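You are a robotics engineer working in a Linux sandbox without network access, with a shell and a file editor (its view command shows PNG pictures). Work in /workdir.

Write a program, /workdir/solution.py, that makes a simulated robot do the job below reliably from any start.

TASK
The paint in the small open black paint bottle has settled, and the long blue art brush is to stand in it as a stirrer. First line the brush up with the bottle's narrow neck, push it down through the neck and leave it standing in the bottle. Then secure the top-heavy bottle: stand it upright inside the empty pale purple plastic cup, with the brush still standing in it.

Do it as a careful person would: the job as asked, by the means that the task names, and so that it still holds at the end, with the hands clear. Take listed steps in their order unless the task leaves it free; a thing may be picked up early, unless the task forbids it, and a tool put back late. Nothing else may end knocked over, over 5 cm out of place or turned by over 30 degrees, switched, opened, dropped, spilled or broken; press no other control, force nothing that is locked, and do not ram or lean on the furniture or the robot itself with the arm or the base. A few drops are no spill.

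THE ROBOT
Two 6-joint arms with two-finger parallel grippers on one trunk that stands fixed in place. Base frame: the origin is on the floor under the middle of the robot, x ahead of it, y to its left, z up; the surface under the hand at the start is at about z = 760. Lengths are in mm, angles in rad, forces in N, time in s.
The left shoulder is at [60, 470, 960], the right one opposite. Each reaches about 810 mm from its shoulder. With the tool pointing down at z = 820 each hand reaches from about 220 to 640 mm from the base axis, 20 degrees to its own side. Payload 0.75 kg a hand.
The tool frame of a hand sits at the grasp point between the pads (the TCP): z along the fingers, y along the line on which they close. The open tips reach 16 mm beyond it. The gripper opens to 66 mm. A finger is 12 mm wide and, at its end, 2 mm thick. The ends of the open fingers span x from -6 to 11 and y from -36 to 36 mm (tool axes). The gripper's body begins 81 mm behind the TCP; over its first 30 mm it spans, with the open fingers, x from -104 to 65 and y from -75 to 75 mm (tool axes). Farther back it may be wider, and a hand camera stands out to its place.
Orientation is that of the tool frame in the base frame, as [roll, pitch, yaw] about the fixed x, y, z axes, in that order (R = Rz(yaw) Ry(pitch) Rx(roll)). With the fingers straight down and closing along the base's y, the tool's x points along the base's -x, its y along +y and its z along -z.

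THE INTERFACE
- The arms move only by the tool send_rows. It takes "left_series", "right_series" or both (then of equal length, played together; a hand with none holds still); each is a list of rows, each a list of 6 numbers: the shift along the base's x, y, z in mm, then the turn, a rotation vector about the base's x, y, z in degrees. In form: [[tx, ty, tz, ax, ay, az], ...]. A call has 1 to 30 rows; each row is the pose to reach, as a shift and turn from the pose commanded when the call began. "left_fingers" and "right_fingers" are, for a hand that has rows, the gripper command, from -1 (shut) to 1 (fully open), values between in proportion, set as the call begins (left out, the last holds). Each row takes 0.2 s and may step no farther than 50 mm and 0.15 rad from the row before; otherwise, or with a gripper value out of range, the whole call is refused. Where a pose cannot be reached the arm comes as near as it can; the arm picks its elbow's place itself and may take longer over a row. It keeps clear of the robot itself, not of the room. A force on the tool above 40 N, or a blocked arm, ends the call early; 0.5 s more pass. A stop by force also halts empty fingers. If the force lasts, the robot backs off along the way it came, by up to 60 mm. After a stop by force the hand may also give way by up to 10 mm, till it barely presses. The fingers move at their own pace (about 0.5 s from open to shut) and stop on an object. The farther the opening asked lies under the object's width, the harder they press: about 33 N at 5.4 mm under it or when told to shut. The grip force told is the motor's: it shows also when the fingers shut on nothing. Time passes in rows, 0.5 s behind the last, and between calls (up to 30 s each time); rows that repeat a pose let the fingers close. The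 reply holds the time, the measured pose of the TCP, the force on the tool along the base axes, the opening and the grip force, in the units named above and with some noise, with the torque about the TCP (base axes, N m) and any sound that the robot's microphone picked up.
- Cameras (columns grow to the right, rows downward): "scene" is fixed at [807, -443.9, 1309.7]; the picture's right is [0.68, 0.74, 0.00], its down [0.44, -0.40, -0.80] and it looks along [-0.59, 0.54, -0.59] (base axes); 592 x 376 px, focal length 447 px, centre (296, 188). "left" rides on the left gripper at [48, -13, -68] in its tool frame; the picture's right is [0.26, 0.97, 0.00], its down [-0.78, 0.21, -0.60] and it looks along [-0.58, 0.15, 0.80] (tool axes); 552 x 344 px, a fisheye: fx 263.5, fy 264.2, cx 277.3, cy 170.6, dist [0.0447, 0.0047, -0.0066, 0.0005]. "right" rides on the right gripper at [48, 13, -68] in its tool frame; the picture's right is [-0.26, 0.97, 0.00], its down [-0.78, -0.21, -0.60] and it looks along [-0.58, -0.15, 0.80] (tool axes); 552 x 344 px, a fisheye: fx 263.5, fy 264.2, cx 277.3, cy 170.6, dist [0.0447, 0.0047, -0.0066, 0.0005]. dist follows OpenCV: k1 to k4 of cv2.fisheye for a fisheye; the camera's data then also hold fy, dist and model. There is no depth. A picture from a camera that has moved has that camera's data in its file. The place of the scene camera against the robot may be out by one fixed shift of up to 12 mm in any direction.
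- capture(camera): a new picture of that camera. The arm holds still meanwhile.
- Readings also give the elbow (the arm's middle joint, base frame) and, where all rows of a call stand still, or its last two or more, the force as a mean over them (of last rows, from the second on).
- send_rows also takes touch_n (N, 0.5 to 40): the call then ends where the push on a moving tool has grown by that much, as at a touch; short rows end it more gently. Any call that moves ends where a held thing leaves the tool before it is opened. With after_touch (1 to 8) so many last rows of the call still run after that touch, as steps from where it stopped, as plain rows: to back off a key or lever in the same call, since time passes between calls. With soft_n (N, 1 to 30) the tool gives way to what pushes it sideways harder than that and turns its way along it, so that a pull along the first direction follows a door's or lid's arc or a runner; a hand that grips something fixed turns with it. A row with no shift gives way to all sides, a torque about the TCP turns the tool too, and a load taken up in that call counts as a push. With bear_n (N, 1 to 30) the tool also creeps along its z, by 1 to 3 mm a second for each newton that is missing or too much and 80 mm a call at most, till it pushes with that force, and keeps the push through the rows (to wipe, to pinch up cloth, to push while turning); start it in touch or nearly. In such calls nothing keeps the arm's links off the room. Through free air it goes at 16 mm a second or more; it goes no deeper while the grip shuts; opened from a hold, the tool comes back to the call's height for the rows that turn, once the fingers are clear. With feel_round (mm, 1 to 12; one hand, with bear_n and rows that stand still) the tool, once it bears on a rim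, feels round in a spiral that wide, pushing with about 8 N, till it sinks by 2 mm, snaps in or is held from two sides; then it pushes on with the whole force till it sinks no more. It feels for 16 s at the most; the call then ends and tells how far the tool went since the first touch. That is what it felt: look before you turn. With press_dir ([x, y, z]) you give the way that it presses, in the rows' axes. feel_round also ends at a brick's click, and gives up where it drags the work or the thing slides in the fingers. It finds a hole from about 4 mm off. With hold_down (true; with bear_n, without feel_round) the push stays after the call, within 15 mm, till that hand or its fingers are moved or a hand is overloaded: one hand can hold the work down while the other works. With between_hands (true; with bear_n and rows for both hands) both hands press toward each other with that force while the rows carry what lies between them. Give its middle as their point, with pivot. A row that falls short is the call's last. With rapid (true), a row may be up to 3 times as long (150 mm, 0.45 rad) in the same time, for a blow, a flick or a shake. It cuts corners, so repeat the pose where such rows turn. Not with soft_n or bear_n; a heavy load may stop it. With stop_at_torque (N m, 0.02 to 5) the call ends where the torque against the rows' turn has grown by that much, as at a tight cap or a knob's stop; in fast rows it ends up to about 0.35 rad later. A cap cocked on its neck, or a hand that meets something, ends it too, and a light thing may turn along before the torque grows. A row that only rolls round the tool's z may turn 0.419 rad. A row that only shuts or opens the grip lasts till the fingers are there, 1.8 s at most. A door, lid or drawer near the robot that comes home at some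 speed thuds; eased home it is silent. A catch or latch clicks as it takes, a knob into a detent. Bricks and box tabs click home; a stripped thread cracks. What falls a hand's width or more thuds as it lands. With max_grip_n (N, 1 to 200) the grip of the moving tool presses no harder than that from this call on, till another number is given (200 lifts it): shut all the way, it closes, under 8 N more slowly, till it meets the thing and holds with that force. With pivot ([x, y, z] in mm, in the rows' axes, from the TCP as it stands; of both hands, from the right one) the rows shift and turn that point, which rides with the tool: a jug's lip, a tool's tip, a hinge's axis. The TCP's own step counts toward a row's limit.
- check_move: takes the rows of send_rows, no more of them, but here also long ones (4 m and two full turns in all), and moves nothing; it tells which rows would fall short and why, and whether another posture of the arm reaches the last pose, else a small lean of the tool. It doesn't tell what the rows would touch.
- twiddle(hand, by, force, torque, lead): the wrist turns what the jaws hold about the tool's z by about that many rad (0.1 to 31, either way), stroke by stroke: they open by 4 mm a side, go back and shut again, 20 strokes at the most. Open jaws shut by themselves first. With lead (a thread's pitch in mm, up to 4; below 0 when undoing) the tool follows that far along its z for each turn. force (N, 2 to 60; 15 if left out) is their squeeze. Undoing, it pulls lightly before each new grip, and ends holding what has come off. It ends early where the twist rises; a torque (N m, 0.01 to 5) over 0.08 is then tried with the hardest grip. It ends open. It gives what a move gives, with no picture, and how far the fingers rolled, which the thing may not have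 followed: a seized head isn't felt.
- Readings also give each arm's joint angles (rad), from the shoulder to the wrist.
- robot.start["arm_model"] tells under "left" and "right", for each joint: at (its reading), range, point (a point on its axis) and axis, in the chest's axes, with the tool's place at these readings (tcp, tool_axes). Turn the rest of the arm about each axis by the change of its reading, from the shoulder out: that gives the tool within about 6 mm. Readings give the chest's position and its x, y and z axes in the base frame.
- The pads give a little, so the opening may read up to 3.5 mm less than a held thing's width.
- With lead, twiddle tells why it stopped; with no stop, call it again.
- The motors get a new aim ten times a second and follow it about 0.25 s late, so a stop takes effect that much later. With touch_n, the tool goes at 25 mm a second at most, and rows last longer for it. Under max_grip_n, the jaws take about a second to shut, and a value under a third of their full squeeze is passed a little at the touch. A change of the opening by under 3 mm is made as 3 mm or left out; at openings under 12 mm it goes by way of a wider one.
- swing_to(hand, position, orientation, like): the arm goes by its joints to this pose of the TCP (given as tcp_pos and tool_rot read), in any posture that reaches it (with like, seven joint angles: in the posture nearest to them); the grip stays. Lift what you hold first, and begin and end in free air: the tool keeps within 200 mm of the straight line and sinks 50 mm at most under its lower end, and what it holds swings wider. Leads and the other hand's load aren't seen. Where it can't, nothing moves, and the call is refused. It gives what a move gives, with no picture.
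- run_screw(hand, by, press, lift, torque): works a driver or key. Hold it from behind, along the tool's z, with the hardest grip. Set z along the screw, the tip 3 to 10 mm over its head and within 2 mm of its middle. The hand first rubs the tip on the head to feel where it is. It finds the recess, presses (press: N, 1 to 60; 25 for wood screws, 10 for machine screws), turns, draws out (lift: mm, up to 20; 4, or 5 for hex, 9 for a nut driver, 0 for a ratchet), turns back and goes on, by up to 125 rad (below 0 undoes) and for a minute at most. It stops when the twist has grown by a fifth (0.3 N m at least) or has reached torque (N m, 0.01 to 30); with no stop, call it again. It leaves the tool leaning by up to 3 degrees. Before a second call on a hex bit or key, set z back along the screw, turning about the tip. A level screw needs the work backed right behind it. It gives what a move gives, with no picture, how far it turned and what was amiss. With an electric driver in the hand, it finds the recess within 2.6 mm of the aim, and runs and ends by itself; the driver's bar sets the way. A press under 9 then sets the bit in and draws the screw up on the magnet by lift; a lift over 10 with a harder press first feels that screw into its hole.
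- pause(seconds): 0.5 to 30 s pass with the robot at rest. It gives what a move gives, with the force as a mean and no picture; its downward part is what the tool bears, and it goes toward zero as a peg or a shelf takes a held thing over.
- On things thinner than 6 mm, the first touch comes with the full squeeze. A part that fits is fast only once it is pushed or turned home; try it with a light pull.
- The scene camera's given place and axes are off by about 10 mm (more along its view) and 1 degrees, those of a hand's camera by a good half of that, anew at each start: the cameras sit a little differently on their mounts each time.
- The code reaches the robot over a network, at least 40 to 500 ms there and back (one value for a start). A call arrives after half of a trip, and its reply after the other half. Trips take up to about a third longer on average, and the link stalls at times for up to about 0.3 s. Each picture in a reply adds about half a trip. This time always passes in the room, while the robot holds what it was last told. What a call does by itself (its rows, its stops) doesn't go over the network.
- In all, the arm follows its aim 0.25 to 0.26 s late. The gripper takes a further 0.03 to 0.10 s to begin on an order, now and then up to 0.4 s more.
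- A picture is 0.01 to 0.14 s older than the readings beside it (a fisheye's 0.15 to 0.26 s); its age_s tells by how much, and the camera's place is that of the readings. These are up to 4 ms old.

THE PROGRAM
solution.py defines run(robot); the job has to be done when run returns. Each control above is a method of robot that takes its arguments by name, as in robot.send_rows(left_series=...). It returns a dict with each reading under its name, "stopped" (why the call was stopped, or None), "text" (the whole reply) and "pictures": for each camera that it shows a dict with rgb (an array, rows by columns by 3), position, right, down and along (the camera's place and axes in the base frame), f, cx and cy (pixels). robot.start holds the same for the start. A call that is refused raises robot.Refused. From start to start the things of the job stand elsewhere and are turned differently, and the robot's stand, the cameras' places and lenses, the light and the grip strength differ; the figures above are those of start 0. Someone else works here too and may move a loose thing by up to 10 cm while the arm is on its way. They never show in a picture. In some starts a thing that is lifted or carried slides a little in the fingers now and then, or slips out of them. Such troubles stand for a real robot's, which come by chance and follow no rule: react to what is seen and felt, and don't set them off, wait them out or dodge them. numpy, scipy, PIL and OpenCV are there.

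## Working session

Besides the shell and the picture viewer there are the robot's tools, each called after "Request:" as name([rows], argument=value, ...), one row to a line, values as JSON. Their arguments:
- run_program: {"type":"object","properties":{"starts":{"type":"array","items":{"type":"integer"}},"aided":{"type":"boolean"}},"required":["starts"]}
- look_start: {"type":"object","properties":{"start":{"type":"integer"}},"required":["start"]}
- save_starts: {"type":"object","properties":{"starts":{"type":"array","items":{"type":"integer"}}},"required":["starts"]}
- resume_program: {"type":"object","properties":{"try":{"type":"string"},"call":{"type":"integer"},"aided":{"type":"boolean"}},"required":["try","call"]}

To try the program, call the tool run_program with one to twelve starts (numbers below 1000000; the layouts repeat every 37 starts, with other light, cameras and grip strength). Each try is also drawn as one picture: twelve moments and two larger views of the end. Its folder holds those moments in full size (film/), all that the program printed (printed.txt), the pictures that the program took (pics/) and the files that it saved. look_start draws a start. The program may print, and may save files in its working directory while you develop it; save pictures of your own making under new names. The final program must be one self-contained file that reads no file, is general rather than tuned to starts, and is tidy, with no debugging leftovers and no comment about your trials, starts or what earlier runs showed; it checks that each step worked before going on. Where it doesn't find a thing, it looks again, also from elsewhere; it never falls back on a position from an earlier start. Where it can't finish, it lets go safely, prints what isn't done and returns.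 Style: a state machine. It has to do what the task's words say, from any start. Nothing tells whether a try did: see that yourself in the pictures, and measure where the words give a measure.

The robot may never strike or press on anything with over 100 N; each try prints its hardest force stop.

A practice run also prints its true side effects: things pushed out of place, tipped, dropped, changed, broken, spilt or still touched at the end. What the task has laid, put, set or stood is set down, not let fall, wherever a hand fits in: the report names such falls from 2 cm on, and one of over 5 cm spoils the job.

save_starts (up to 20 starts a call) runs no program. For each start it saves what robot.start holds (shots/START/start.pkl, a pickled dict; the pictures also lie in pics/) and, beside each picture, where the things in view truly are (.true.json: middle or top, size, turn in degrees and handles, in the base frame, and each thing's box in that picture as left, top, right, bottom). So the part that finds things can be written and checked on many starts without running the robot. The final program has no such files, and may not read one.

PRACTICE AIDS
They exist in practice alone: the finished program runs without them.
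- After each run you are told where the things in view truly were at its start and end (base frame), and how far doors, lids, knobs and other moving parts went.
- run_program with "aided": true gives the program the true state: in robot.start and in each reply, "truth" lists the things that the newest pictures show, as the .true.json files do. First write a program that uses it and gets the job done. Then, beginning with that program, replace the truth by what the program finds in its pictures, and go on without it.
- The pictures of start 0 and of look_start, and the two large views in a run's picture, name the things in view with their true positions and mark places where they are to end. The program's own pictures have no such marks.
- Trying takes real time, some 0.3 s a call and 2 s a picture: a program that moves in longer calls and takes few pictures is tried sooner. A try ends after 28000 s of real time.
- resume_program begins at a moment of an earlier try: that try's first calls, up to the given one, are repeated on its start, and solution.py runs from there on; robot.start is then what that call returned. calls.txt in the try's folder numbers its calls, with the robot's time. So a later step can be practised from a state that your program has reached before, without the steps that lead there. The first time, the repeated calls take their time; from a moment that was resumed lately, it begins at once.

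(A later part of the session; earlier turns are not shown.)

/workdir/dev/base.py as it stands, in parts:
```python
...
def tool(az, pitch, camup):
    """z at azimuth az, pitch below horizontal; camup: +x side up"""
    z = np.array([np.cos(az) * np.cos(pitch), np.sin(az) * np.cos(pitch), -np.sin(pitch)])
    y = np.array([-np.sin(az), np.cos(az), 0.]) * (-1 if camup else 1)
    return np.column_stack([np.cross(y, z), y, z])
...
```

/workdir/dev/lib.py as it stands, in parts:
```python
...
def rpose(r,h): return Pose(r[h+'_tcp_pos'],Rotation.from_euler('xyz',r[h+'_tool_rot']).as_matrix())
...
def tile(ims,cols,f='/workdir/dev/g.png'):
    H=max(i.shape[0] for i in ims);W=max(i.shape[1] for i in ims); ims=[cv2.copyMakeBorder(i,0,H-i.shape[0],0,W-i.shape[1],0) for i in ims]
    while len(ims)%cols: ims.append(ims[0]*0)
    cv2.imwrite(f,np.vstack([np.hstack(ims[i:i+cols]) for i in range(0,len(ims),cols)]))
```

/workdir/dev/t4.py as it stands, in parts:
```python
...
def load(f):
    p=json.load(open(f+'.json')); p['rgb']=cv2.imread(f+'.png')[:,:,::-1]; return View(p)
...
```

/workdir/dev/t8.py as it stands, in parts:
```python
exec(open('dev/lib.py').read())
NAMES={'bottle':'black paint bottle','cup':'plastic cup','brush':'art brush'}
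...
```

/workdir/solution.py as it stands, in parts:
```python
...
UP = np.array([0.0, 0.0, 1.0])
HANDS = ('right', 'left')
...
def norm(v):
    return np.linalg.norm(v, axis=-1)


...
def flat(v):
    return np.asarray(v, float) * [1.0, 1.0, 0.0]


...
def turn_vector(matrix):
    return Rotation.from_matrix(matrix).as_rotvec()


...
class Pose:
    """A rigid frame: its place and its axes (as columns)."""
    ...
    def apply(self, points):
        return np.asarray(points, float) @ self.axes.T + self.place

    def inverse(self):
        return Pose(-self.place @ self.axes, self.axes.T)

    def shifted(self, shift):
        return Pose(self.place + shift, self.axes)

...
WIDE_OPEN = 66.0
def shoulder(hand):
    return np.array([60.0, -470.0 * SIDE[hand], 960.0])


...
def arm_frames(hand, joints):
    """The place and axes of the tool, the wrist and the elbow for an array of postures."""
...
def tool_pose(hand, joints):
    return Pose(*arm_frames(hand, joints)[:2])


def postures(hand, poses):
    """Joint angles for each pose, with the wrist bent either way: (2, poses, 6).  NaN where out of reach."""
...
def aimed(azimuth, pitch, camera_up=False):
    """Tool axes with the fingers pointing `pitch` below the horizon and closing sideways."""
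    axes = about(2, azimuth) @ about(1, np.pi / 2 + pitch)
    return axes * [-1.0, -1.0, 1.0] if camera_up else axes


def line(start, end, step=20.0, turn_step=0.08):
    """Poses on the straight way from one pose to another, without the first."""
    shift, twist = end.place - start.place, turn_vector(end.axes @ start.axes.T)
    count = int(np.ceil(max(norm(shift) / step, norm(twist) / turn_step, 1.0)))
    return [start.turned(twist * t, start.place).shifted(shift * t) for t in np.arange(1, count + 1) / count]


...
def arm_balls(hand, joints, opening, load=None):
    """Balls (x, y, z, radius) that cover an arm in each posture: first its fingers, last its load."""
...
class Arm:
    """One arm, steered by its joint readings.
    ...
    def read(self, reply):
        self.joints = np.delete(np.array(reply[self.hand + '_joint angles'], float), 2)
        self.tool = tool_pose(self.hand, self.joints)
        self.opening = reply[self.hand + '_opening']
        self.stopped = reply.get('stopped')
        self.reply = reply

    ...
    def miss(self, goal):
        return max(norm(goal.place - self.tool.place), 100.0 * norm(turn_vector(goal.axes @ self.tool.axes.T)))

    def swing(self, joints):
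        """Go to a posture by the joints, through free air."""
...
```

```bash
cd /workdir; head -24 runs/007_start4/printed.txt; python - <<'E'
import pickle
d=pickle.load(open('shots/4/start.pkl','rb'))
print(d['right_joint angles'],d['right_tcp_pos'],d['right_tool_rot'], [k for k in d])
E
```

```text
fk err [-0.4  0.4 -0.4]
swing [  2.    2.8 -18.2] [-0.5 41.9 -2.6  0.   0.  -3.5] 2.8
swing [ 1.2  2.5 -6.7] [ 4.7 29.9 -7.   0.   7.5  3.7] 4.8
swing [ 0.3  2.5 -6.2] [-3.5  4.9 13.4  0.  -1.  -3.5] 6.7
swing [ 1.6 -3.  -7.6] [ 3.7 32.9 -7.   2.   5.5  4.7] 8.7
[[ 111.    60.9  145.4 -205.1   69.9  223.8]
 [ 111.    60.9  145.4  109.   -69.9  -90.4]]
swing [  0.8  -3.8 -10.5] [-2.4  6.7 14.5  5.2  4.5  0. ] 12.5
[0, 0, 0] [ 0.2  1.8 -3.5] want [  2.4  -6.7 -14.5  -5.2  -4.5  -0. ] got [  2.   0. -21.   2. -14.  -9.] [ 0.3  2.1 -1.3] [ 0.8  0.3 -0.2] [-0.3 -0.3  0.8] [11.4, 19.8, -5.5]
[0, 0, -30] [-0.9 -1.9  8.4] want [ -1.6  52.   18.4 -70.8  28.4  93.5] got [ -2.  35.  30. -85.  35. 111.] [ 0.1 -2.2 -0.9] [ 1.1 -2.8 -3.9] [-1.8  1.2 -2.3] [-3.5, -7.2, -6.4]
[2, 0, 0] [-0.8  2.3  1. ] want [ -8.3  -1.4  -2.6 -11.3  -5.5  11. ] got [ -7.  -2.  -9.  -5. -16.   3.] [-0.3  2.3  3.5] [-0.   0.6  0.9] [-0.6 -1.3 -3.3] [6.8, 15.2, -5.4]
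[0, -2, 0] [-0.7 -1.6 -7.8] want [-2.2 -6.6  2.3 -3.7 -2.4  3.2] got [-2.  0. 12. -5.  0.  4.] [ 0.1 -2.3 -5.8] [ 1.4 -0.3 -0.3] [-0.5  1.7  1.5] [2.9, 7.7, -7.1]
[0, 0, 2] [-1.2  1.1  0.1] want [-2.2 -5.2  5.4  2.6 -2.8 -4.6] got [ 0. -4.  6. -5.  0.  0.] [-0.2 -0.1  0.3] [0.3, 5.7, -8.7]
[0, 0, -2] [0.8 0.  3.8] want [-0.2  5.4  0.3 -7.7  4.6 10.2] got [-2.  0. -2. -7.  0. 11.] [ 1.1 -1.3  3.5] [-0.8 -0.1  2.4] [-1.1  0.7  0.6] [-7.5, -11.7, 3.2]
[-1, 1, -30] [ 0.1 -0.4  0.1] want [  0.6  59.2   5.3 -51.8  35.4  76.6] got [ -2.  56.  11. -63.  31.  85.] [-0.1 -1.4 -1.3] [ 0.5 -1.2 -0.7] [-0.1 -0.6 -1.8] [-7.1, -13.0, 4.2]
[1, 1, -30] [ 0.3  1.1 -0.9] want [ -1.3  64.5 -10.8 -49.8  31.9  71.2] got [ -1.  68. -17. -45.  28.  65.] [ 0.4  1.3 -0.5] [ 0.9 -0.3 -0.6] [ 0.2 -0.8 -0.9] [8.6, 15.1, -8.1]
[5, -5, 5] [-0.7 -1.5 -6.2] want [-14.2 -18.1  12.3 -15.3 -14.7   4.6] got [-13. -10.  17. -14.  -8.   3.] [-0.1 -0.1 -1.8] [-0.1  0.6  0. ] [-0.7 -0.3 -0.7] [6.6, 11.0, -0.5]
[0, 0, 50] [0.4 1.1 0.9] want [  -0.2  -99.5  -10.4   96.   -63.2 -133.9] got [   0.  -98.  -17.  101.  -66. -142.] [0.1 1.8 1.7] [0.1 1.7 2.3] [ 0.8 -1.2 -1.6] [11.1, 18.7, -7.0]
[[  92.6   73.6  132.8  244.9   61.  -254.5]
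 [  92.6   73.6  132.8  -69.2  -61.    59.7]]
swing [ -2.9  -0.8 -13.6] [ 4.1  4.2 17.6 -5.9 14.7  3.2] 68.2
[0, 0, 0] [ 1.4  0.4 -1.4] want [ -4.1  -4.2 -17.6   5.9 -14.7  -3.2] got [ -5.   2. -23.  10. -16.  -3.] [0.5 0.6 0.6] [ 0.7  0.3 -0.8] [ 1.   0.  -1.9] [12.8, 15.1, -8.1]
[1.0, 0.744, 0.0, 0.721, 0.0, 1.693, 0.997] [353.4, -14.0, 972.5] [-3.129, -0.007, -3.14] ['stopped', 'text', 'time', 'left_tcp_pos', 'left_tool_rot', 'left_force', 'left_ft_torque', 'left_opening', 'left_grasp_force', 'left_joint angles', 'left_elbow', 'right_tcp_pos', 'right_tool_rot', 'right_force', 'right_ft_torque', 'right_opening', 'right_grasp_force', 'right_joint angles', 'right_elbow', 'chest position', 'chest axes', 'pictures', 'arm_model']
```

```bash
cd /workdir; cat > dev/e5.py <<'E'
import pickle
def run(robot):
    np.set_printoptions(linewidth=200,suppress=True,precision=1)
    A={h:Arm(robot,h) for h in HANDS}; log=[]
    a=A['right']
    A['left'].swing(postures('left',[Pose([300,350,1040],aimed(0,np.pi/2))])[0,0])
    def send(q0,q1,n=1,hold=1):
        o=tool_pose('right',q0); rows=[]
        for t in np.arange(1,n+1)/n:
            p=tool_pose('right',q0+(q1-q0)*t); rows.append([*map(float,p.place-o.place),*map(float,np.degrees(turn_vector(p.axes@o.axes.T)))])
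        a.read(robot.send_rows(right_series=rows+rows[-1:]*hold))
    amp=np.array([12,40,22,12,14,12])/1000
    for k,(p,az,pitch) in enumerate((([330,-330,900],0.3,1.5),([450,-80,880],0.2,1.4),([450,60,1010],0.5,0.1),([420,130,940],1.3,0.05),([400,-50,900],0.2,0.25))):
        g=Pose(p,aimed(az,pitch)); Q=postures('right',[g])[:,0]; q=Q[np.nanargmin(np.abs(Q-a.joints).max(1))]
        a.swing(q); c=q
        seq=list(np.linspace(0,1,4)[1:])+list(np.linspace(1,-1,11)[1:])+list(np.linspace(-1,1,11)[1:])+[-1,1,-0.6,0.6,-1,1]
        for i,s in enumerate(seq):
            n=q+amp*s; send(c,n,1 if i<23 else 2); c=n
            log.append((k,c,a.joints,a.reply))
    pickle.dump(log,open('log.pkl','wb'))
E
cat src/*.py dev/e5.py > solution.py
```

```text
(no output)
```

Request:
run_program(starts=[4,7])

```text
start 4: the program ran to its end; ended at 183 s after 151 calls; force stops 0; side effects: lilac cup tipped; lilac cup was pushed out of place; picture: runs/008_start4/film.png
truly, at the start (base frame, mm): art brush middle [446.0, -58.0, 765.0], turned 122.0 degrees; paint black top [500.0, 181.0, 764.0], turned 29.0 degrees; black paint bottle middle [500.0, 181.0, 808.0], turned 29.0 degrees; lilac cup top [388.0, 142.0, 764.0], turned 141.0 degrees; marker pen cap middle [342.0, 438.0, 877.0], turned 90.0 degrees; marker pen cap middle [327.0, 452.0, 877.0], turned 90.0 degrees; plastic cup middle [388.0, 142.0, 797.0], turned 141.0 degrees; marker pen middle [342.0, 438.0, 827.0], turned 90.0 degrees; marker pen middle [327.0, 452.0, 827.0], turned 90.0 degrees; ball of twine middle [480.0, 450.0, 795.0], turned 90.0 degrees; pen pot middle [350.0, 460.0, 809.0], turned 90.0 degrees; black lacing cord middle [560.0, -5.0, 761.0]; punch lever middle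 [593.0, -170.0, 826.0], turned to -0.0 degrees (shut 0.0, open 24.0); lid middle [520.0, 240.0, 768.0], turned 90.0 degrees; awl middle [618.0, -42.0, 767.0], turned -93.0 degrees; mask cut-out middle [595.0, 95.0, 761.0], turned -180.0 degrees
truly, at the end (base frame, mm): art brush middle [446.0, -58.0, 765.0], turned 122.0 degrees; paint black top [500.0, 181.0, 764.0], turned 29.0 degrees; black paint bottle middle [500.0, 181.0, 808.0], turned 29.0 degrees; lilac cup top [448.0, 127.0, 785.0], turned 3.0 degrees; marker pen cap middle [342.0, 438.0, 877.0], turned 90.0 degrees; marker pen cap middle [327.0, 452.0, 877.0], turned 90.0 degrees; plastic cup middle [448.0, 95.0, 788.0], turned 3.0 degrees; black lacing cord middle [560.0, -5.0, 761.0]; punch lever middle [593.0, -170.0, 826.0], turned to -0.0 degrees (shut 0.0, open 24.0); marker pen middle [342.0, 438.0, 827.0], turned 90.0 degrees; marker pen middle [327.0, 452.0, 827.0], turned 90.0 degrees; awl middle [618.0, -42.0, 767.0], turned -93.0 degrees; lever punch middle [602.0, -170.0, 782.0], turned 90.0 degrees; pen pot middle [350.0, 460.0, 809.0], turned 90.0 degrees; mask cut-out middle [595.0, 95.0, 761.0], turned -180.0 degrees; ball of twine middle [480.0, 450.0, 795.0], turned 90.0 degrees
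truly, parts that move: punch lever turns from 0 (shut) to 24 (open) degrees: -0 at the start, -0 to -0 on the way, -0 at the end

start 7: the program ran to its end; ended at 194 s after 151 calls; force stops 0; side effects: spilled 13 ml or g; paint black was not pressed home; something was spilt; picture: runs/008_start7/film.png
truly, at the start (base frame, mm): art brush middle [452.0, -194.0, 765.0], turned 88.0 degrees; paint black top [436.0, 97.0, 764.0], turned -83.0 degrees; black paint bottle middle [436.0, 97.0, 808.0], turned -83.0 degrees; lilac cup top [309.0, -53.0, 764.0], turned 6.0 degrees; marker pen cap middle [342.0, 338.0, 877.0], turned 90.0 degrees; marker pen cap middle [327.0, 352.0, 877.0], turned 90.0 degrees; plastic cup middle [309.0, -53.0, 797.0], turned 6.0 degrees; marker pen middle [342.0, 338.0, 827.0], turned 90.0 degrees; marker pen middle [327.0, 352.0, 827.0], turned 90.0 degrees; pen pot middle [350.0, 360.0, 809.0], turned 90.0 degrees; lid middle [520.0, 140.0, 768.0], turned 90.0 degrees; punch lever middle [593.0, -270.0, 826.0], turned to -0.0 degrees (shut 0.0, open 24.0); black lacing cord middle [560.0, -105.0, 761.0]; ball of twine middle [480.0, 350.0, 795.0], turned 90.0 degrees; awl middle [618.0, -142.0, 767.0], turned -93.0 degrees; mask cut-out middle [595.0, -5.0, 761.0], turned -180.0 degrees
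truly, at the end (base frame, mm): art brush middle [452.0, -194.0, 765.0], turned 88.0 degrees; paint black top [434.0, 73.0, 778.0], turned -5.0 degrees; black paint bottle middle [430.0, 30.0, 778.0], turned -5.0 degrees; lilac cup top [309.0, -53.0, 764.0], turned 6.0 degrees; plastic cup middle [309.0, -53.0, 797.0], turned 6.0 degrees; marker pen cap middle [327.0, 352.0, 877.0], turned 90.0 degrees; marker pen cap middle [342.0, 338.0, 877.0], turned 90.0 degrees; black lacing cord middle [560.0, -105.0, 761.0]; marker pen middle [327.0, 352.0, 827.0], turned 90.0 degrees; marker pen middle [342.0, 338.0, 827.0], turned 90.0 degrees; mask cut-out middle [595.0, -5.0, 761.0], turned -180.0 degrees; pen pot middle [350.0, 360.0, 809.0], turned 90.0 degrees; lid middle [520.0, 140.0, 768.0], turned 90.0 degrees; awl middle [618.0, -142.0, 767.0], turned -93.0 degrees; slop tub middle [370.0, 500.0, 817.0], turned 90.0 degrees; ball of twine middle [480.0, 350.0, 795.0], turned 90.0 degrees
truly, parts that move: punch lever turns from 0 (shut) to 24 (open) degrees: -0 at the start, -0 to -0 on the way, -0 at the end
```

```bash
cd /workdir; cat > dev/t13.py <<'E'
exec(open('dev/lib.py').read())
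ims=[]
L=[pickle.load(open(f'runs/008_start{s}/log.pkl','rb')) for s in (4,7)]
for k in range(5):
    for j in range(6):
        im=np.zeros((200,300,3),np.uint8); txt=''
        for log,col in zip(L,((0,255,0),(0,160,255))):
            R=[r for r in log if r[0]==k]; c=np.array([r[1][j] for r in R])*1000; q=np.array([r[2][j] for r in R])*1000
            lag=c-q; sc=2 if j==1 else 4 if j==2 else 6
            P=np.column_stack([10+np.arange(len(c))*9.5,100-lag*sc-(30 if j in(1,2) else 0)]).astype(np.int32)
            cv2.polylines(im,[P],False,col); 
            for p in P: cv2.circle(im,tuple(p),2,col,-1)
            txt+=f'{lag.min():.0f}..{lag.max():.0f}  '
        cv2.putText(im,f'p{k} j{j} '+txt,(2,12),0,0.45,(255,255,255)); im[-1]=80; im[:,-1]=80; ims.append(im)
    print(k,R[0][1],R[5][3]['right_force'])
tile(ims,6)
E
python dev/t13.py
```

```text
0 [ 0.49 -0.06  2.23 -0.01  0.93  0.2 ] [-1.4, -0.4, -4.9]
1 [ 0.83  0.69  1.17 -0.1   1.17  0.66] [-3.0, -3.3, -2.4]
2 [ 1.11  0.62  1.46  1.09 -0.69 -0.9 ] [-2.5, -7.0, -3.0]
3 [ 0.93  0.84  1.34  2.5   0.65 -2.61] [-4.5, -4.8, -1.6]
4 [ 1.2   0.6   1.86  1.29 -1.01 -0.69] [-3.4, -6.5, -4.1]
```

View /workdir/dev/g.png

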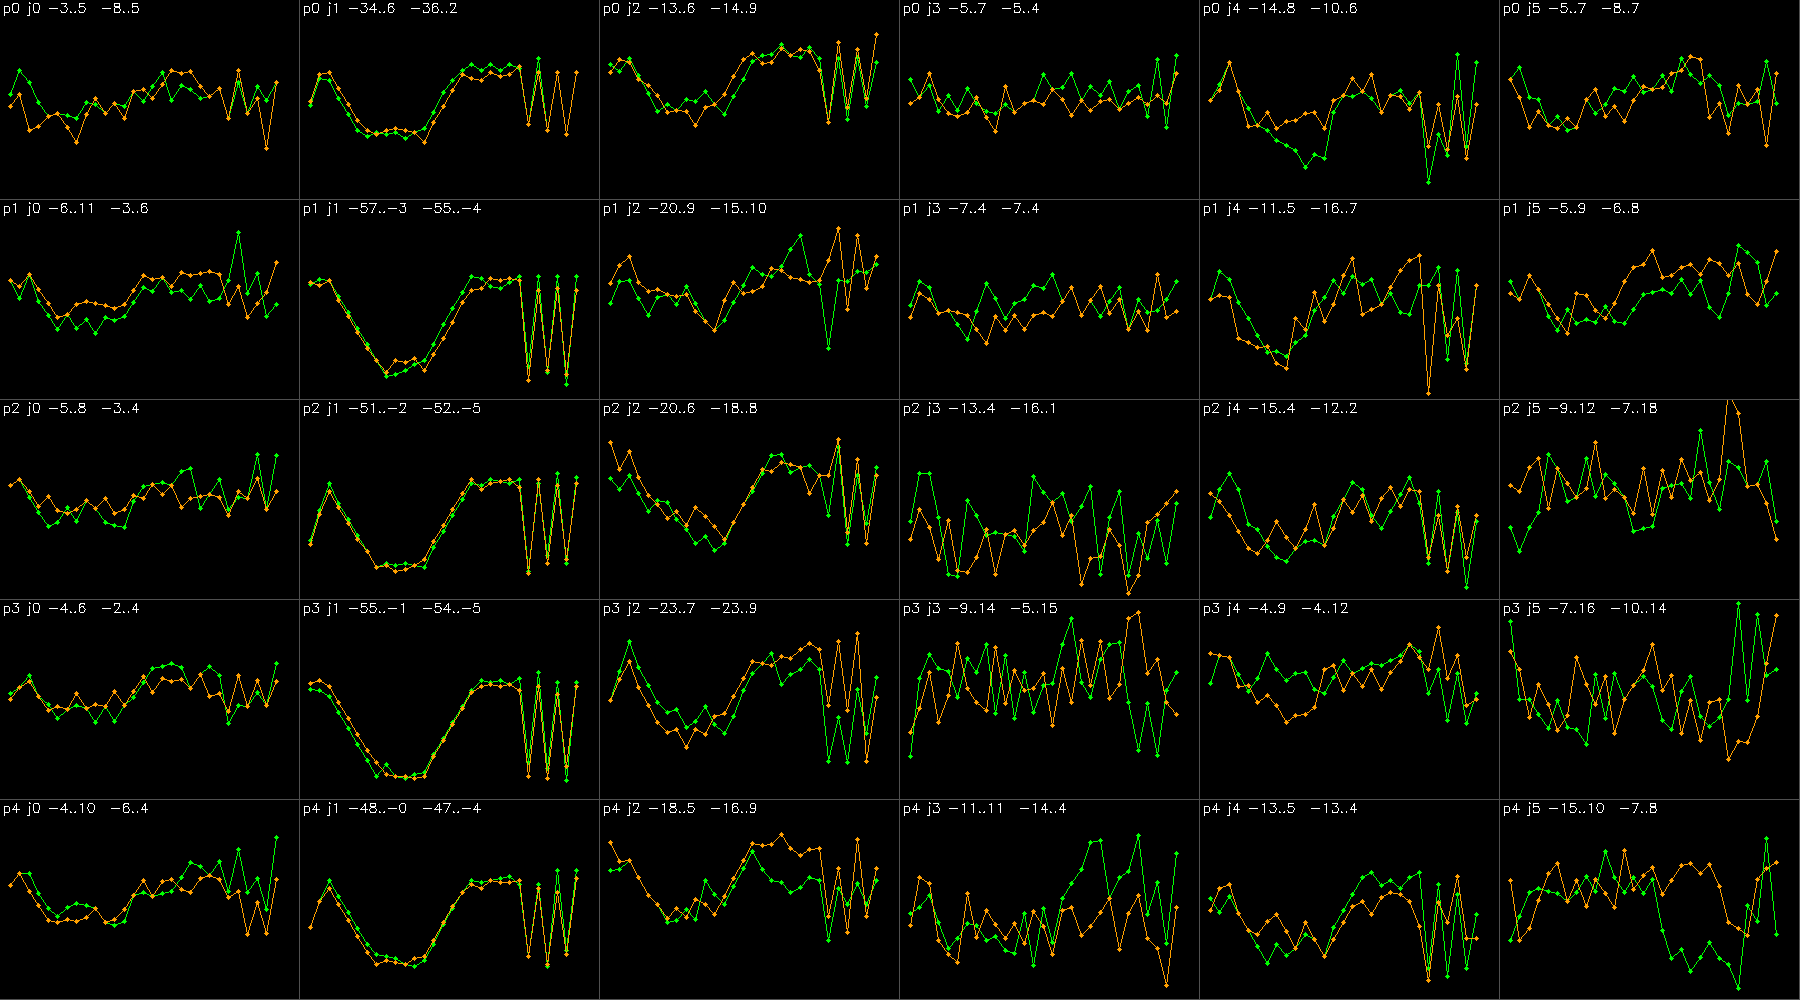

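```bash
cd /workdir; cat > dev/e6.py <<'E'
import pickle
def run(robot):
    np.set_printoptions(linewidth=200,suppress=True,precision=1)
    A={h:Arm(robot,h) for h in HANDS}; log=[]
    a=A['right']
    A['left'].swing(postures('left',[Pose([300,350,1100],aimed(0,np.pi/2))])[0,0])
    a.swing(postures('right',[Pose([350,-150,1100],aimed(0,np.pi/2))])[0,0])
    def rp(r): return Pose(r['right_tcp_pos'],Rotation.from_euler('xyz',r['right_tool_rot']).as_matrix())
    def send(tag,d,n=1,hold=1,**kw):
        p0=rp(a.reply); rows=[[*(np.array(d)*t).tolist(),0,0,0] for t in np.arange(1,n+1)/n]
        a.read(robot.send_rows(right_series=rows+rows[-1:]*hold,**kw)); p1=rp(a.reply)
        log.append((tag,p1.place-p0.place-d,1000*turn_vector(p1.axes@p0.axes.T),a.reply['time']))
    g=Pose([450,60,1200],aimed(0.5,0.2)); Q=postures('right',[g])[:,0]; q=Q[np.nanargmin(np.abs(Q-a.joints).max(1))]
    a.swing(q)
    for tag,d,n,hold,kw,N in (('zero',[0,0,0],1,1,{},8),('zero8',[0,0,0],1,7,{},6),('down5',[0,0,-5],1,1,{},14),('down5 slow',[0,0,-5],6,3,{},10),('down5 nohold',[0,0,-5],1,0,{},10),('down20',[0,0,-20],3,1,{},6),('down5 touch',[0,0,-5],1,1,{'touch_n':35},8)):
        a.swing(q); send('x',[0,0,-30],2)
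        for k in range(N): send(tag,d,n,hold,**kw)
        R=[r for r in log if r[0]==tag]; E=np.array([np.r_[r[1],r[2]] for r in R])
        print(tag,'step sd',E.std(0),'cum sd',np.cumsum(E-E.mean(0),0).std(0),'mean',E.mean(0))
    for k in range(3):
        a.read(robot.pause(seconds=3)); print(a.reply['right_tcp_pos'],a.reply['right_tool_rot'])
    pickle.dump(log,open('log.pkl','wb'))
E
cat src/*.py dev/e6.py > solution.py
```

```text
(no output)
```

Request:
run_program(starts=[4])

```text
start 4: the program ran to its end; ended at 126 s after 82 calls; force stops 0; side effects: none; picture: runs/009_start4/film.png
truly, at the start (base frame, mm): art brush middle [446.0, -58.0, 765.0], turned 122.0 degrees; paint black top [500.0, 181.0, 764.0], turned 29.0 degrees; black paint bottle middle [500.0, 181.0, 808.0], turned 29.0 degrees; lilac cup top [388.0, 142.0, 764.0], turned 141.0 degrees; marker pen cap middle [342.0, 438.0, 877.0], turned 90.0 degrees; marker pen cap middle [327.0, 452.0, 877.0], turned 90.0 degrees; plastic cup middle [388.0, 142.0, 797.0], turned 141.0 degrees; marker pen middle [342.0, 438.0, 827.0], turned 90.0 degrees; marker pen middle [327.0, 452.0, 827.0], turned 90.0 degrees; ball of twine middle [480.0, 450.0, 795.0], turned 90.0 degrees; pen pot middle [350.0, 460.0, 809.0], turned 90.0 degrees; black lacing cord middle [560.0, -5.0, 761.0]; punch lever middle [593.0, -170.0, 826.0], turned to -0.0 degrees (shut 0.0, open 24.0); lid middle [520.0, 240.0, 768.0], turned 90.0 degrees; awl middle [618.0, -42.0, 767.0], turned -93.0 degrees; mask cut-out middle [595.0, 95.0, 761.0], turned -180.0 degrees
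truly, at the end (base frame, mm): art brush middle [446.0, -58.0, 765.0], turned 122.0 degrees; paint black top [500.0, 181.0, 764.0], turned 29.0 degrees; black paint bottle middle [500.0, 181.0, 808.0], turned 29.0 degrees; lilac cup top [388.0, 142.0, 764.0], turned 141.0 degrees; marker pen cap middle [342.0, 438.0, 877.0], turned 90.0 degrees; marker pen cap middle [327.0, 452.0, 877.0], turned 90.0 degrees; marker pen middle [342.0, 438.0, 827.0], turned 90.0 degrees; marker pen middle [327.0, 452.0, 827.0], turned 90.0 degrees; pen pot middle [350.0, 460.0, 809.0], turned 90.0 degrees; plastic cup middle [388.0, 142.0, 797.0], turned 141.0 degrees; black lacing cord middle [560.0, -5.0, 761.0]; ball of twine middle [480.0, 450.0, 795.0], turned 90.0 degrees; mask cut-out middle [595.0, 95.0, 761.0], turned -180.0 degrees; punch lever middle [593.0, -170.0, 826.0], turned to -0.0 degrees (shut 0.0, open 24.0); awl middle [618.0, -42.0, 767.0], turned -93.0 degrees; lid middle [520.0, 240.0, 768.0], turned 90.0 degrees
truly, parts that move: punch lever turns from 0 (shut) to 24 (open) degrees: -0 at the start, -0 to -0 on the way, -0 at the end
zero step sd [0.1 0.1 0.1 0.5 0.7 0.8] cum sd [0.1 0.1 0.1 0.4 0.5 0.5] mean [-0.1  0.1 -0.4 -0.6  0.2  0.3]
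zero8 step sd [0.1 0.1 0.3 0.6 0.8 1.2] cum sd [0.  0.1 0.2 0.3 0.5 0.7] mean [-0.1  0.3 -0.7 -1.1  0.3  0.8]
down5 step sd [0.2 0.4 1.  1.6 1.3 1.3] cum sd [0.2 0.3 0.9 1.6 0.9 1. ] mean [-0.1 -0.2  0.9  1.1 -0.6  0.1]
down5 slow step sd [0.4 0.5 2.6 3.6 2.1 1.7] cum sd [0.2 0.4 1.9 2.3 1.4 1.5] mean [-0.1 -0.4  0.8  1.1 -0.7 -0.3]
down5 nohold step sd [0.3 0.2 1.2 2.  0.9 1.8] cum sd [0.3 0.1 1.1 1.5 1.  1.4] mean [-0.1 -0.4  0.9  1.3 -0.5 -0.4]
down20 step sd [0.5 1.1 3.6 5.  3.3 3.1] cum sd [0.4 1.  2.8 3.7 2.7 2.2] mean [-0.4 -0.6  2.8  4.3 -2.1  0.7]
down5 touch step sd [0.2 0.4 1.6 2.3 1.7 2.4] cum sd [0.2 0.4 1.4 1.7 1.2 1.7] mean [-0.1 -0.5  1.   1.2 -0.7 -0.3]
[453.1, 63.3, 1104.9] [-3.056, 1.335, -2.566]
[452.6, 63.2, 1105.2] [-3.056, 1.335, -2.566]
[452.4, 63.1, 1105.6] [-3.056, 1.335, -2.566]
```

```bash
cd /workdir; cat > dev/t14.py <<'E'
exec(open('dev/lib.py').read())
np.set_printoptions(precision=1)
log=pickle.load(open('runs/009_start4/log.pkl','rb'))
for r in log[:45]+log[-16:]: print(r[0],r[1],r[2])
log=pickle.load(open('runs/008_start4/log.pkl','rb'))
for k,c,q,r in log:
    if k==2:
        p=tool_pose('right',c); m=rpose(r,'right'); print(m.place-p.place,1000*turn_vector(m.axes@p.axes.T),1000*(c-q),1000*(c-postures('right',[m])[1,0]))
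E
python dev/t14.py
```

```text
x [0.5 1.9 2.2] [ 2.8 -7.6  0.1]
zero [-0.1  0.1 -0.3] [-0.2 -0.1  0. ]
zero [-0.2 -0.1 -0.5] [-1.4  1.5  2. ]
zero [-0.1  0.1 -0.4] [-0.6 -0.3 -0.9]
zero [ 0.   0.1 -0.4] [-0.4 -0.2  0. ]
zero [-0.1  0.1 -0.3] [-0.4 -0.2  1. ]
zero [-0.3  0.2 -0.4] [-1.4  1.5  0. ]
zero [-0.1  0.1 -0.3] [-0.4 -0.2  0. ]
zero [-0.1  0.1 -0.2] [0. 0. 0.]
x [ 1.9 -0.9  7.3] [ 9.1 -0.4 -9.8]
zero8 [-0.3  0.4 -1.1] [-1.8  0.1  1.2]
zero8 [-0.1  0.3 -1. ] [-1.1 -0.7 -0.9]
zero8 [-0.1  0.4 -0.6] [-1.6  1.4  2.1]
zero8 [-0.2  0.2 -0.5] [-0.4 -0.2  1. ]
zero8 [-0.1  0.2 -0.5] [-1.6  1.4 -0.9]
zero8 [-0.1  0.1 -0.5] [-0.4 -0.2  2. ]
x [ 1.6 -1.2 -2.3] [  0.1   3.6 -11.2]
down5 [-0.2 -0.2  0.4] [-1.4  1.5  0.1]
down5 [-0.1  0.7  2.1] [ 3.4 -3.8  1.9]
down5 [ 0.1 -0.5  1.1] [1.3 0.8 0.8]
down5 [ 0.1 -0.4  0.7] [ 2.  -1.2 -2.1]
down5 [-0.2  0.   3. ] [ 2.8 -1.8  0.8]
down5 [ 0.1 -0.4 -0.3] [ 1.4 -0.3 -0.1]
down5 [-0.3 -0.4  0.5] [-1.2  0.4 -0.9]
down5 [-0.3 -0.4  0.5] [-0.4 -0.2  0. ]
down5 [-0.3 -0.3  1. ] [ 1.7 -1.3 -0.1]
down5 [0.1 0.1 1.6] [ 3.2 -0.5  2.7]
down5 [-0.3 -0.5  1.9] [ 2.7 -1.9 -1.2]
down5 [0.3 0.3 0.9] [0.4 0.2 1. ]
down5 [ 0.4  0.  -0.3] [-0.4 -0.2 -2. ]
down5 [-0.3 -1.  -0.6] [0. 0. 0.]
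x [0.9 0.4 2.2] [ 6.1  3.9 -3.8]
down5 slow [ 0.2 -1.4 -4.3] [-5.2  2.7 -2.7]
down5 slow [0.1 0.  1.7] [ 4.4 -3.1 -1.2]
down5 slow [-0.2 -0.2  1.8] [-1.  -0.6  0.1]
down5 slow [-0.1  0.2  2.5] [ 5.  -1.6  2.6]
down5 slow [-0.3 -0.2  1.8] [ 2.7 -1.9 -0.1]
down5 slow [ 0.2 -0.7 -0.1] [-0. -0. -1.]
down5 slow [-0.9 -0.9 -2.8] [-2.9  1.8  0.2]
down5 slow [0.1 0.3 5.4] [ 6.2 -4.4  1.7]
down5 slow [ 0.3 -0.7  0.8] [-1.4  1.5 -3. ]
down5 slow [-0.5 -0.5  0.8] [ 3.2 -1.6  0.8]
x [0.8 0.  1.2] [ 4.1  3.7 -3.6]
down5 nohold [-0.1 -0.2  0.7] [2.4 0.3 0.7]
down5 nohold [ 0.1 -0.2  1.1] [-1.  -0.6 -1.9]
x [ 1.7 -0.9  2.5] [ 4.8  2.  -6.6]
down20 [ 0.6 -1.3  5.8] [ 8.3 -4.2 -3.5]
down20 [-0.6 -2.1  1.3] [ 1.8 -1.2 -0.1]
down20 [-0.8 -1.2  9.3] [13.5 -8.3  1.2]
down20 [-0.3 -0.4  1.7] [ 1.9 -1.2 -2.1]
down20 [-0.9 -0.1 -0.6] [0.9 0.5 2.9]
down20 [-0.4  1.3 -0.8] [-0.6  1.9  6. ]
x [ 0.1 -2.1  6.1] [10.7 -1.  -6. ]
down5 touch [ 0.1 -0.7  1.5] [ 2.5 -0.7 -2.2]
down5 touch [-0.1  0.2  3.4] [ 1.7 -2.5  0. ]
down5 touch [-0.4  0.   0.5] [ 2.5 -0.8  2.8]
down5 touch [-0.5 -0.7 -1.7] [-3.6  2.4  1.2]
down5 touch [ 0.2 -0.9  1.9] [ 2.8 -2.9 -5.1]
down5 touch [-0.3 -0.7 -1. ] [-1.3  1.5  1. ]
down5 touch [-0.3 -0.2  1.9] [ 3.6 -1.2  1.7]
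down5 touch [ 0.1 -1.1  1.6] [ 1.5 -1.4 -2.1]
[  1.4  -0.5 -23.4] [-27.4  21.3  -3.3] [  2.4 -35.4  -2.1  -3.6  -2.9  -4.6] [  2.3 -34.   -2.1  -2.7  -1.5  -5. ]
[  1.3  -2.  -14.5] [-14.7  11.5  -3.4] [  3.4 -20.1  -4.8   4.4   1.8  -8.6] [  3.4 -18.8  -7.7   6.5   2.  -12.8]
[ 0.2 -0.7 -4.2] [-3.9 -0.7 -3.2] [ 0.4 -6.7 -1.5  4.4  4.5 -4.6] [-0.3 -6.8 -2.5  4.5  6.5 -5.7]
[ -1.8  -0.7 -12.5] [-14.8  11.6  -2.3] [ -2.  -16.7  -5.9  -3.    1.7  -2. ] [ -3.3 -14.7  -7.7  -3.4   4.1  -3.8]
[ -2.9  -0.4 -20.7] [-32.1  22.9   2.1] [ -4.4 -24.7 -10.3 -12.4  -4.1   7.6] [ -3.8 -22.3 -11.2 -11.3  -4.2   6.2]
[ -2.8   0.4 -25.9] [-34.3  28.    2.9] [ -3.8 -32.7  -7.7 -12.8  -4.9   5.2] [ -4.  -31.3 -10.2  -8.7  -4.5  -0.7]
[ -1.1   0.6 -30.1] [-42.9  25.7   5.3] [ -1.2 -40.7  -8.1  -0.2  -7.7  -0.2] [ -0.6 -39.5  -9.    0.8  -6.1  -2.6]
[ -2.3   1.1 -36.9] [-53.5  31.7   9.6] [ -3.6 -48.7 -12.5  -2.6  -9.5   0.4] [ -1.8 -46.3 -14.6   3.7  -8.6  -5.1]
[ -1.8   0.2 -37.7] [-58.9  35.6   7.7] [ -0.  -46.7 -14.9  -6.  -10.3   7. ] [ -0.6 -43.7 -17.8  -4.  -11.2   3.4]
[ -1.9   0.3 -39.6] [-57.9  35.8   5.7] [ -1.4 -47.7 -18.3  -5.4  -8.1   0.6] [ -1.5 -46.5 -20.3  -0.7  -6.3  -3.3]
[ -2.5   1.3 -39.1] [-57.5  35.4   6.8] [ -3.8 -46.7 -16.7  -5.8  -6.9   4.2] [ -3.4 -45.8 -19.8  -2.1  -5.8  -1.9]
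[ -2.6   1.7 -40.1] [-59.3  38.4   7. ] [ -4.2 -47.7 -20.1  -6.2  -6.7   2.8] [ -3.8 -45.7 -20.9  -5.5  -7.2   0.4]
[ -2.    1.9 -40.7] [-58.4  41.    6.2] [ -4.6 -48.7 -18.5  -8.6  -7.5   0.4] [ -3.1 -46.4 -20.4  -7.6  -8.2  -0. ]
[ -0.9   1.5 -30.9] [-43.3  24.3   5.7] [ -0.2 -38.7 -13.1   3.8  -2.7  -5.2] [ -1.2 -38.  -15.3   6.7  -2.7  -8.6]
[  0.8  -0.2 -23.3] [-31.   19.2  -0.8] [  2.2 -30.7  -8.7   1.2   0.1  -4.8] [  1.4 -29.4 -10.2   2.   -0.2  -5.9]
[  1.7  -1.1 -15.9] [-19.3  12.2  -4.2] [  2.6 -22.7  -5.3  -0.4   2.9  -4.4] [  2.9 -21.   -6.6   2.5   2.5  -6.7]
[ 1.9 -1.2 -9.2] [-14.    4.5  -4.4] [  3.  -14.7  -0.9   1.    1.7   2. ] [  3.1 -13.1  -2.6   1.4   2.5  -0. ]
[ 1.6 -0.7 -4. ] [-3.1  4.9 -3. ] [ 2.4 -6.7  3.5 -3.6 -2.5  2.4] [ 2.7 -6.2  0.7 -1.5 -0.8 -1.7]
[ 2.6 -0.8 -3.5] [-4.6  3.8 -1.9] [ 4.8 -7.7  3.9 -1.2 -4.7  2.8] [ 5.  -6.3  2.7 -0.3 -4.   0.7]
[ 2.1 -1.4 -3.1] [-5.   2.1 -0.8] [ 5.2 -4.7 -0.7  2.2 -1.9  0.2] [ 4.8 -3.5 -2.3  4.4 -2.8 -2.9]
[-0.4 -0.4 -4.2] [-8.5  5.5 -4.6] [ -1.4  -5.7   0.7 -12.4   0.9  11.6] [ -1.7  -5.   -0.1 -12.2   2.1  10.4]
[ 1.  -0.7 -2.8] [-3.5  1.2 -4.6] [ 1.  -6.7  1.1 -3.   3.7  3. ] [ 0.9 -5.3  1.2 -3.   3.2  1.9]
[ 1.4 -1.5 -2.8] [-1.5  2.1 -3.5] [ 3.4 -4.7 -1.5  1.4 -0.5 -1.6] [ 2.8 -3.2 -2.8  2.7  1.6 -5.3]
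[ -0.9   2.6 -39.6] [-56.   40.3   7.2] [ -1.6 -50.7 -11.5 -12.6 -10.5   6.4] [ -1.4 -48.1 -14.4  -7.3 -11.3   0.7]
[ 1.3 -0.1 -2.3] [-2.1  0.6 -4.4] [ 0.4 -6.7  5.5 -5.6  1.5  5.4] [ 1.  -6.5  4.5 -3.3  2.7  2.4]
[ -0.9  -0.4 -37.6] [-55.1  40.    4.7] [  0.2 -42.7 -18.7  -9.8 -11.9   2.2] [  0.6 -40.7 -21.4  -7.1 -11.   -0. ]
[ 3.4 -2.7 -1.8] [-2.4  4.7 -6. ] [ 7.6 -1.7 -1.3 -3.4 -2.1  2.6] [ 7.1 -0.9 -1.3 -2.9 -3.2  1. ]
[ -0.9   2.  -38.2] [-55.7  40.5   8.2] [ -1.6 -46.7 -13.5 -10.6 -14.5   6.4] [ -0.5 -43.8 -16.9  -7.4 -13.7   1.5]
[ 3.1 -2.3 -2.6] [-0.7  5.1 -5.7] [ 7.4 -3.7  0.5 -0.6 -3.5 -3.6] [ 6.2 -2.9 -0.9 -0.8 -1.9 -3.4]
```

```bash
cd /workdir; cat > src/g_arm.py <<'E'
# ---------------------------------------------------------------- driving an arm

PLAY = np.array([2.0, 11.0, 7.0, 1.5, 3.0, 1.5]) / 1000.0
SAG = np.array([0.0, 15.5, 7.0, 0.0, 3.5, 0.0]) / 1000.0
LEAST_TURN = np.array([0.6, 3.0, 2.0, 2.0, 2.0, 2.0]) / 1000.0
SHOULDER_LOAD = np.array([0.0, 0.02, 0.0, 0.0, 0.0, 0.0]) / 1000.0


class Setback(Exception):
    """A step did not go as planned."""


class Arm:
    """One arm, steered by its readings.

    Each joint sags under its command, and friction leaves it some play to either side.  The
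    arm keeps count of its command, takes up the play before a move and centres it afterwards,
    so that the joints do not creep.
    """

    def __init__(self, robot, hand):
        self.robot, self.hand = robot, hand
        self.load = self.mount = self.blank = None
        self.read(robot.start)
        self.command = self.joints + self.lead(self.joints, 0.0)

    def read(self, reply):
        self.joints = np.delete(np.array(reply[self.hand + '_joint angles'], float), 2)
        self.tool = Pose(reply[self.hand + '_tcp_pos'],
                         Rotation.from_euler('xyz', reply[self.hand + '_tool_rot']).as_matrix())
        self.opening = reply[self.hand + '_opening']
        self.reply = reply

    def take(self, reply, command):
        self.read(reply)
        self.command = command
        if reply['stopped']:
            self.command = self.joints + self.lead(self.joints, 0.0)
            raise Setback(f"the {self.hand} arm was stopped: {reply['stopped']}")

    def balls(self):
        return arm_balls(self.hand, self.joints, self.opening, self.load)

    def lead(self, joints, ways):
        """How far the command must be from the joints to move them up (1), down (-1) or not at all (0)."""
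        place, _, wrist, _ = arm_frames(self.hand, joints)
        load = SHOULDER_LOAD * norm(flat((place + wrist) / 2 - shoulder(self.hand)))
        return (PLAY + load) * ways - SAG - load

    def course(self, goal, step=20.0):
        """Postures on the straight way to a pose, or None.  The first is the present one."""
        options = postures(self.hand, [self.tool, *line(self.tool, goal, step)])
        jumps = np.abs(np.diff(options, axis=1, prepend=np.broadcast_to(self.joints, (2, 1, 6)))).max((1, 2))
        jumps = np.nan_to_num(jumps, nan=9.0)
        return options[np.argmin(jumps)] if jumps.min() < 0.7 else None

    def send(self, commands):
        origin = pose = tool_pose(self.hand, self.command)
        rows = []
        for joints in commands:
            for pose in line(pose, tool_pose(self.hand, joints), 48.0, 0.14):
                twist = np.degrees(turn_vector(pose.axes @ origin.axes.T))
                rows.append([*map(float, pose.place - origin.place), *map(float, twist)])
        self.take(self.robot.send_rows(**{self.hand + '_series': rows + rows[-1:]}), commands[-1])

    def follow(self, course):
        """Drive through a list of postures, from the present one, in one call."""
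        lead, mark, commands = self.command - course[0], course[0], []
        for last, joints in zip(course, course[1:]):
            moves = np.abs(joints - mark) > LEAST_TURN
            ways = np.sign(joints - mark) * moves
            wanted = self.lead(joints, ways)
            lead = np.where(moves & (((wanted - lead) * ways > 0) | (np.abs(joints - course[0]) > 0.05)), wanted, lead)
            mark = np.where(moves, joints, mark)
            commands += [joints + lead] if commands else [last + lead, joints + lead]
        self.send(commands)

    def go(self, goal, step=20.0, within=3.0, tries=3, miss=None):
        """Move the tool in a straight line, `step` mm a row, trim its place and rest there.

        `miss` measures the error that has to come under `within`; by default it is the TCP's.
        """
        for _ in range(tries):
            course = self.course(goal, step)
            if course is None:
                raise Setback(f'the {self.hand} arm has no straight way to its goal')
            for first in range(0, len(course) - 1, 20):
                self.follow(course[first:first + 21])
            if (miss(self.tool) if miss else norm(goal.place - self.tool.place)) <= within:
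                break
        self.rest()

    def rest(self):
        self.send([self.joints + self.lead(self.joints, 0.0)])

    def swing(self, joints):
        """Go to a posture by the joints, through free air."""
        command = joints + self.lead(joints, np.sign(joints - self.joints) * (np.abs(joints - self.joints) > 0.05))
        goal = tool_pose(self.hand, command)
        self.take(self.robot.swing_to(
            hand=self.hand, position=goal.place.tolist(), like=np.insert(command, 2, 0.0).tolist(),
            orientation=Rotation.from_matrix(goal.axes).as_euler('xyz').tolist()), command)
        self.rest()

    def set_fingers(self, opening, **options):
        order = {self.hand + '_series': [[0.0] * 6] * 4, self.hand + '_fingers': 2.0 * opening / WIDE_OPEN - 1.0}
        self.take(self.robot.send_rows(**order, **options), self.command)


E
cat > dev/e4.py <<'E'
import pickle
def run(robot):
    np.set_printoptions(linewidth=200,suppress=True,precision=1)
    A={h:Arm(robot,h) for h in HANDS}
    a=A['right']
    A['left'].swing(postures('left',[Pose([300,350,1100],aimed(0,np.pi/2))])[0,0])
    a.swing(postures('right',[Pose([350,-150,1100],aimed(0,np.pi/2))])[0,0])
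    rest=a.rest; a.rest=lambda:None
    for p,az,pitch in (([450,60,1110],0.5,0.1),([420,130,1110],1.3,0.0)):
        g=Pose(p,aimed(az,pitch)); Q=postures('right',[g])[:,0]; q=Q[np.nanargmin(np.abs(Q-a.joints).max(1))]
        tip=g.inverse().apply(g.place-150*UP); err=lambda:a.tool.apply(tip)-g.apply(tip)
        a.swing(q); print('swing',err()); rest(); print('rest',err(),a.reply['right_force'])
        for d in ([0,0,0],[0,0,-30],[2,0,0],[0,-2,0],[0,0,-5],[0,0,-5],[1,-1,-5],[-1,1,-30],[1,1,-30],[5,-5,5],[0,0,60]):
            g=g.shifted(d); out=[]
            for k in range(4):
                a.go(g,10.,tries=1); out.append(str(err()))
                if norm(err()*[1,1,0.4])<1: break
            rest(); e=err(); a.read(robot.pause(seconds=5))
            print(d,' '.join(out),'rest',e,'5s',err(),np.round(a.reply['right_force']))
E
cat src/*.py dev/e4.py > solution.py
```

```text
(no output)
```

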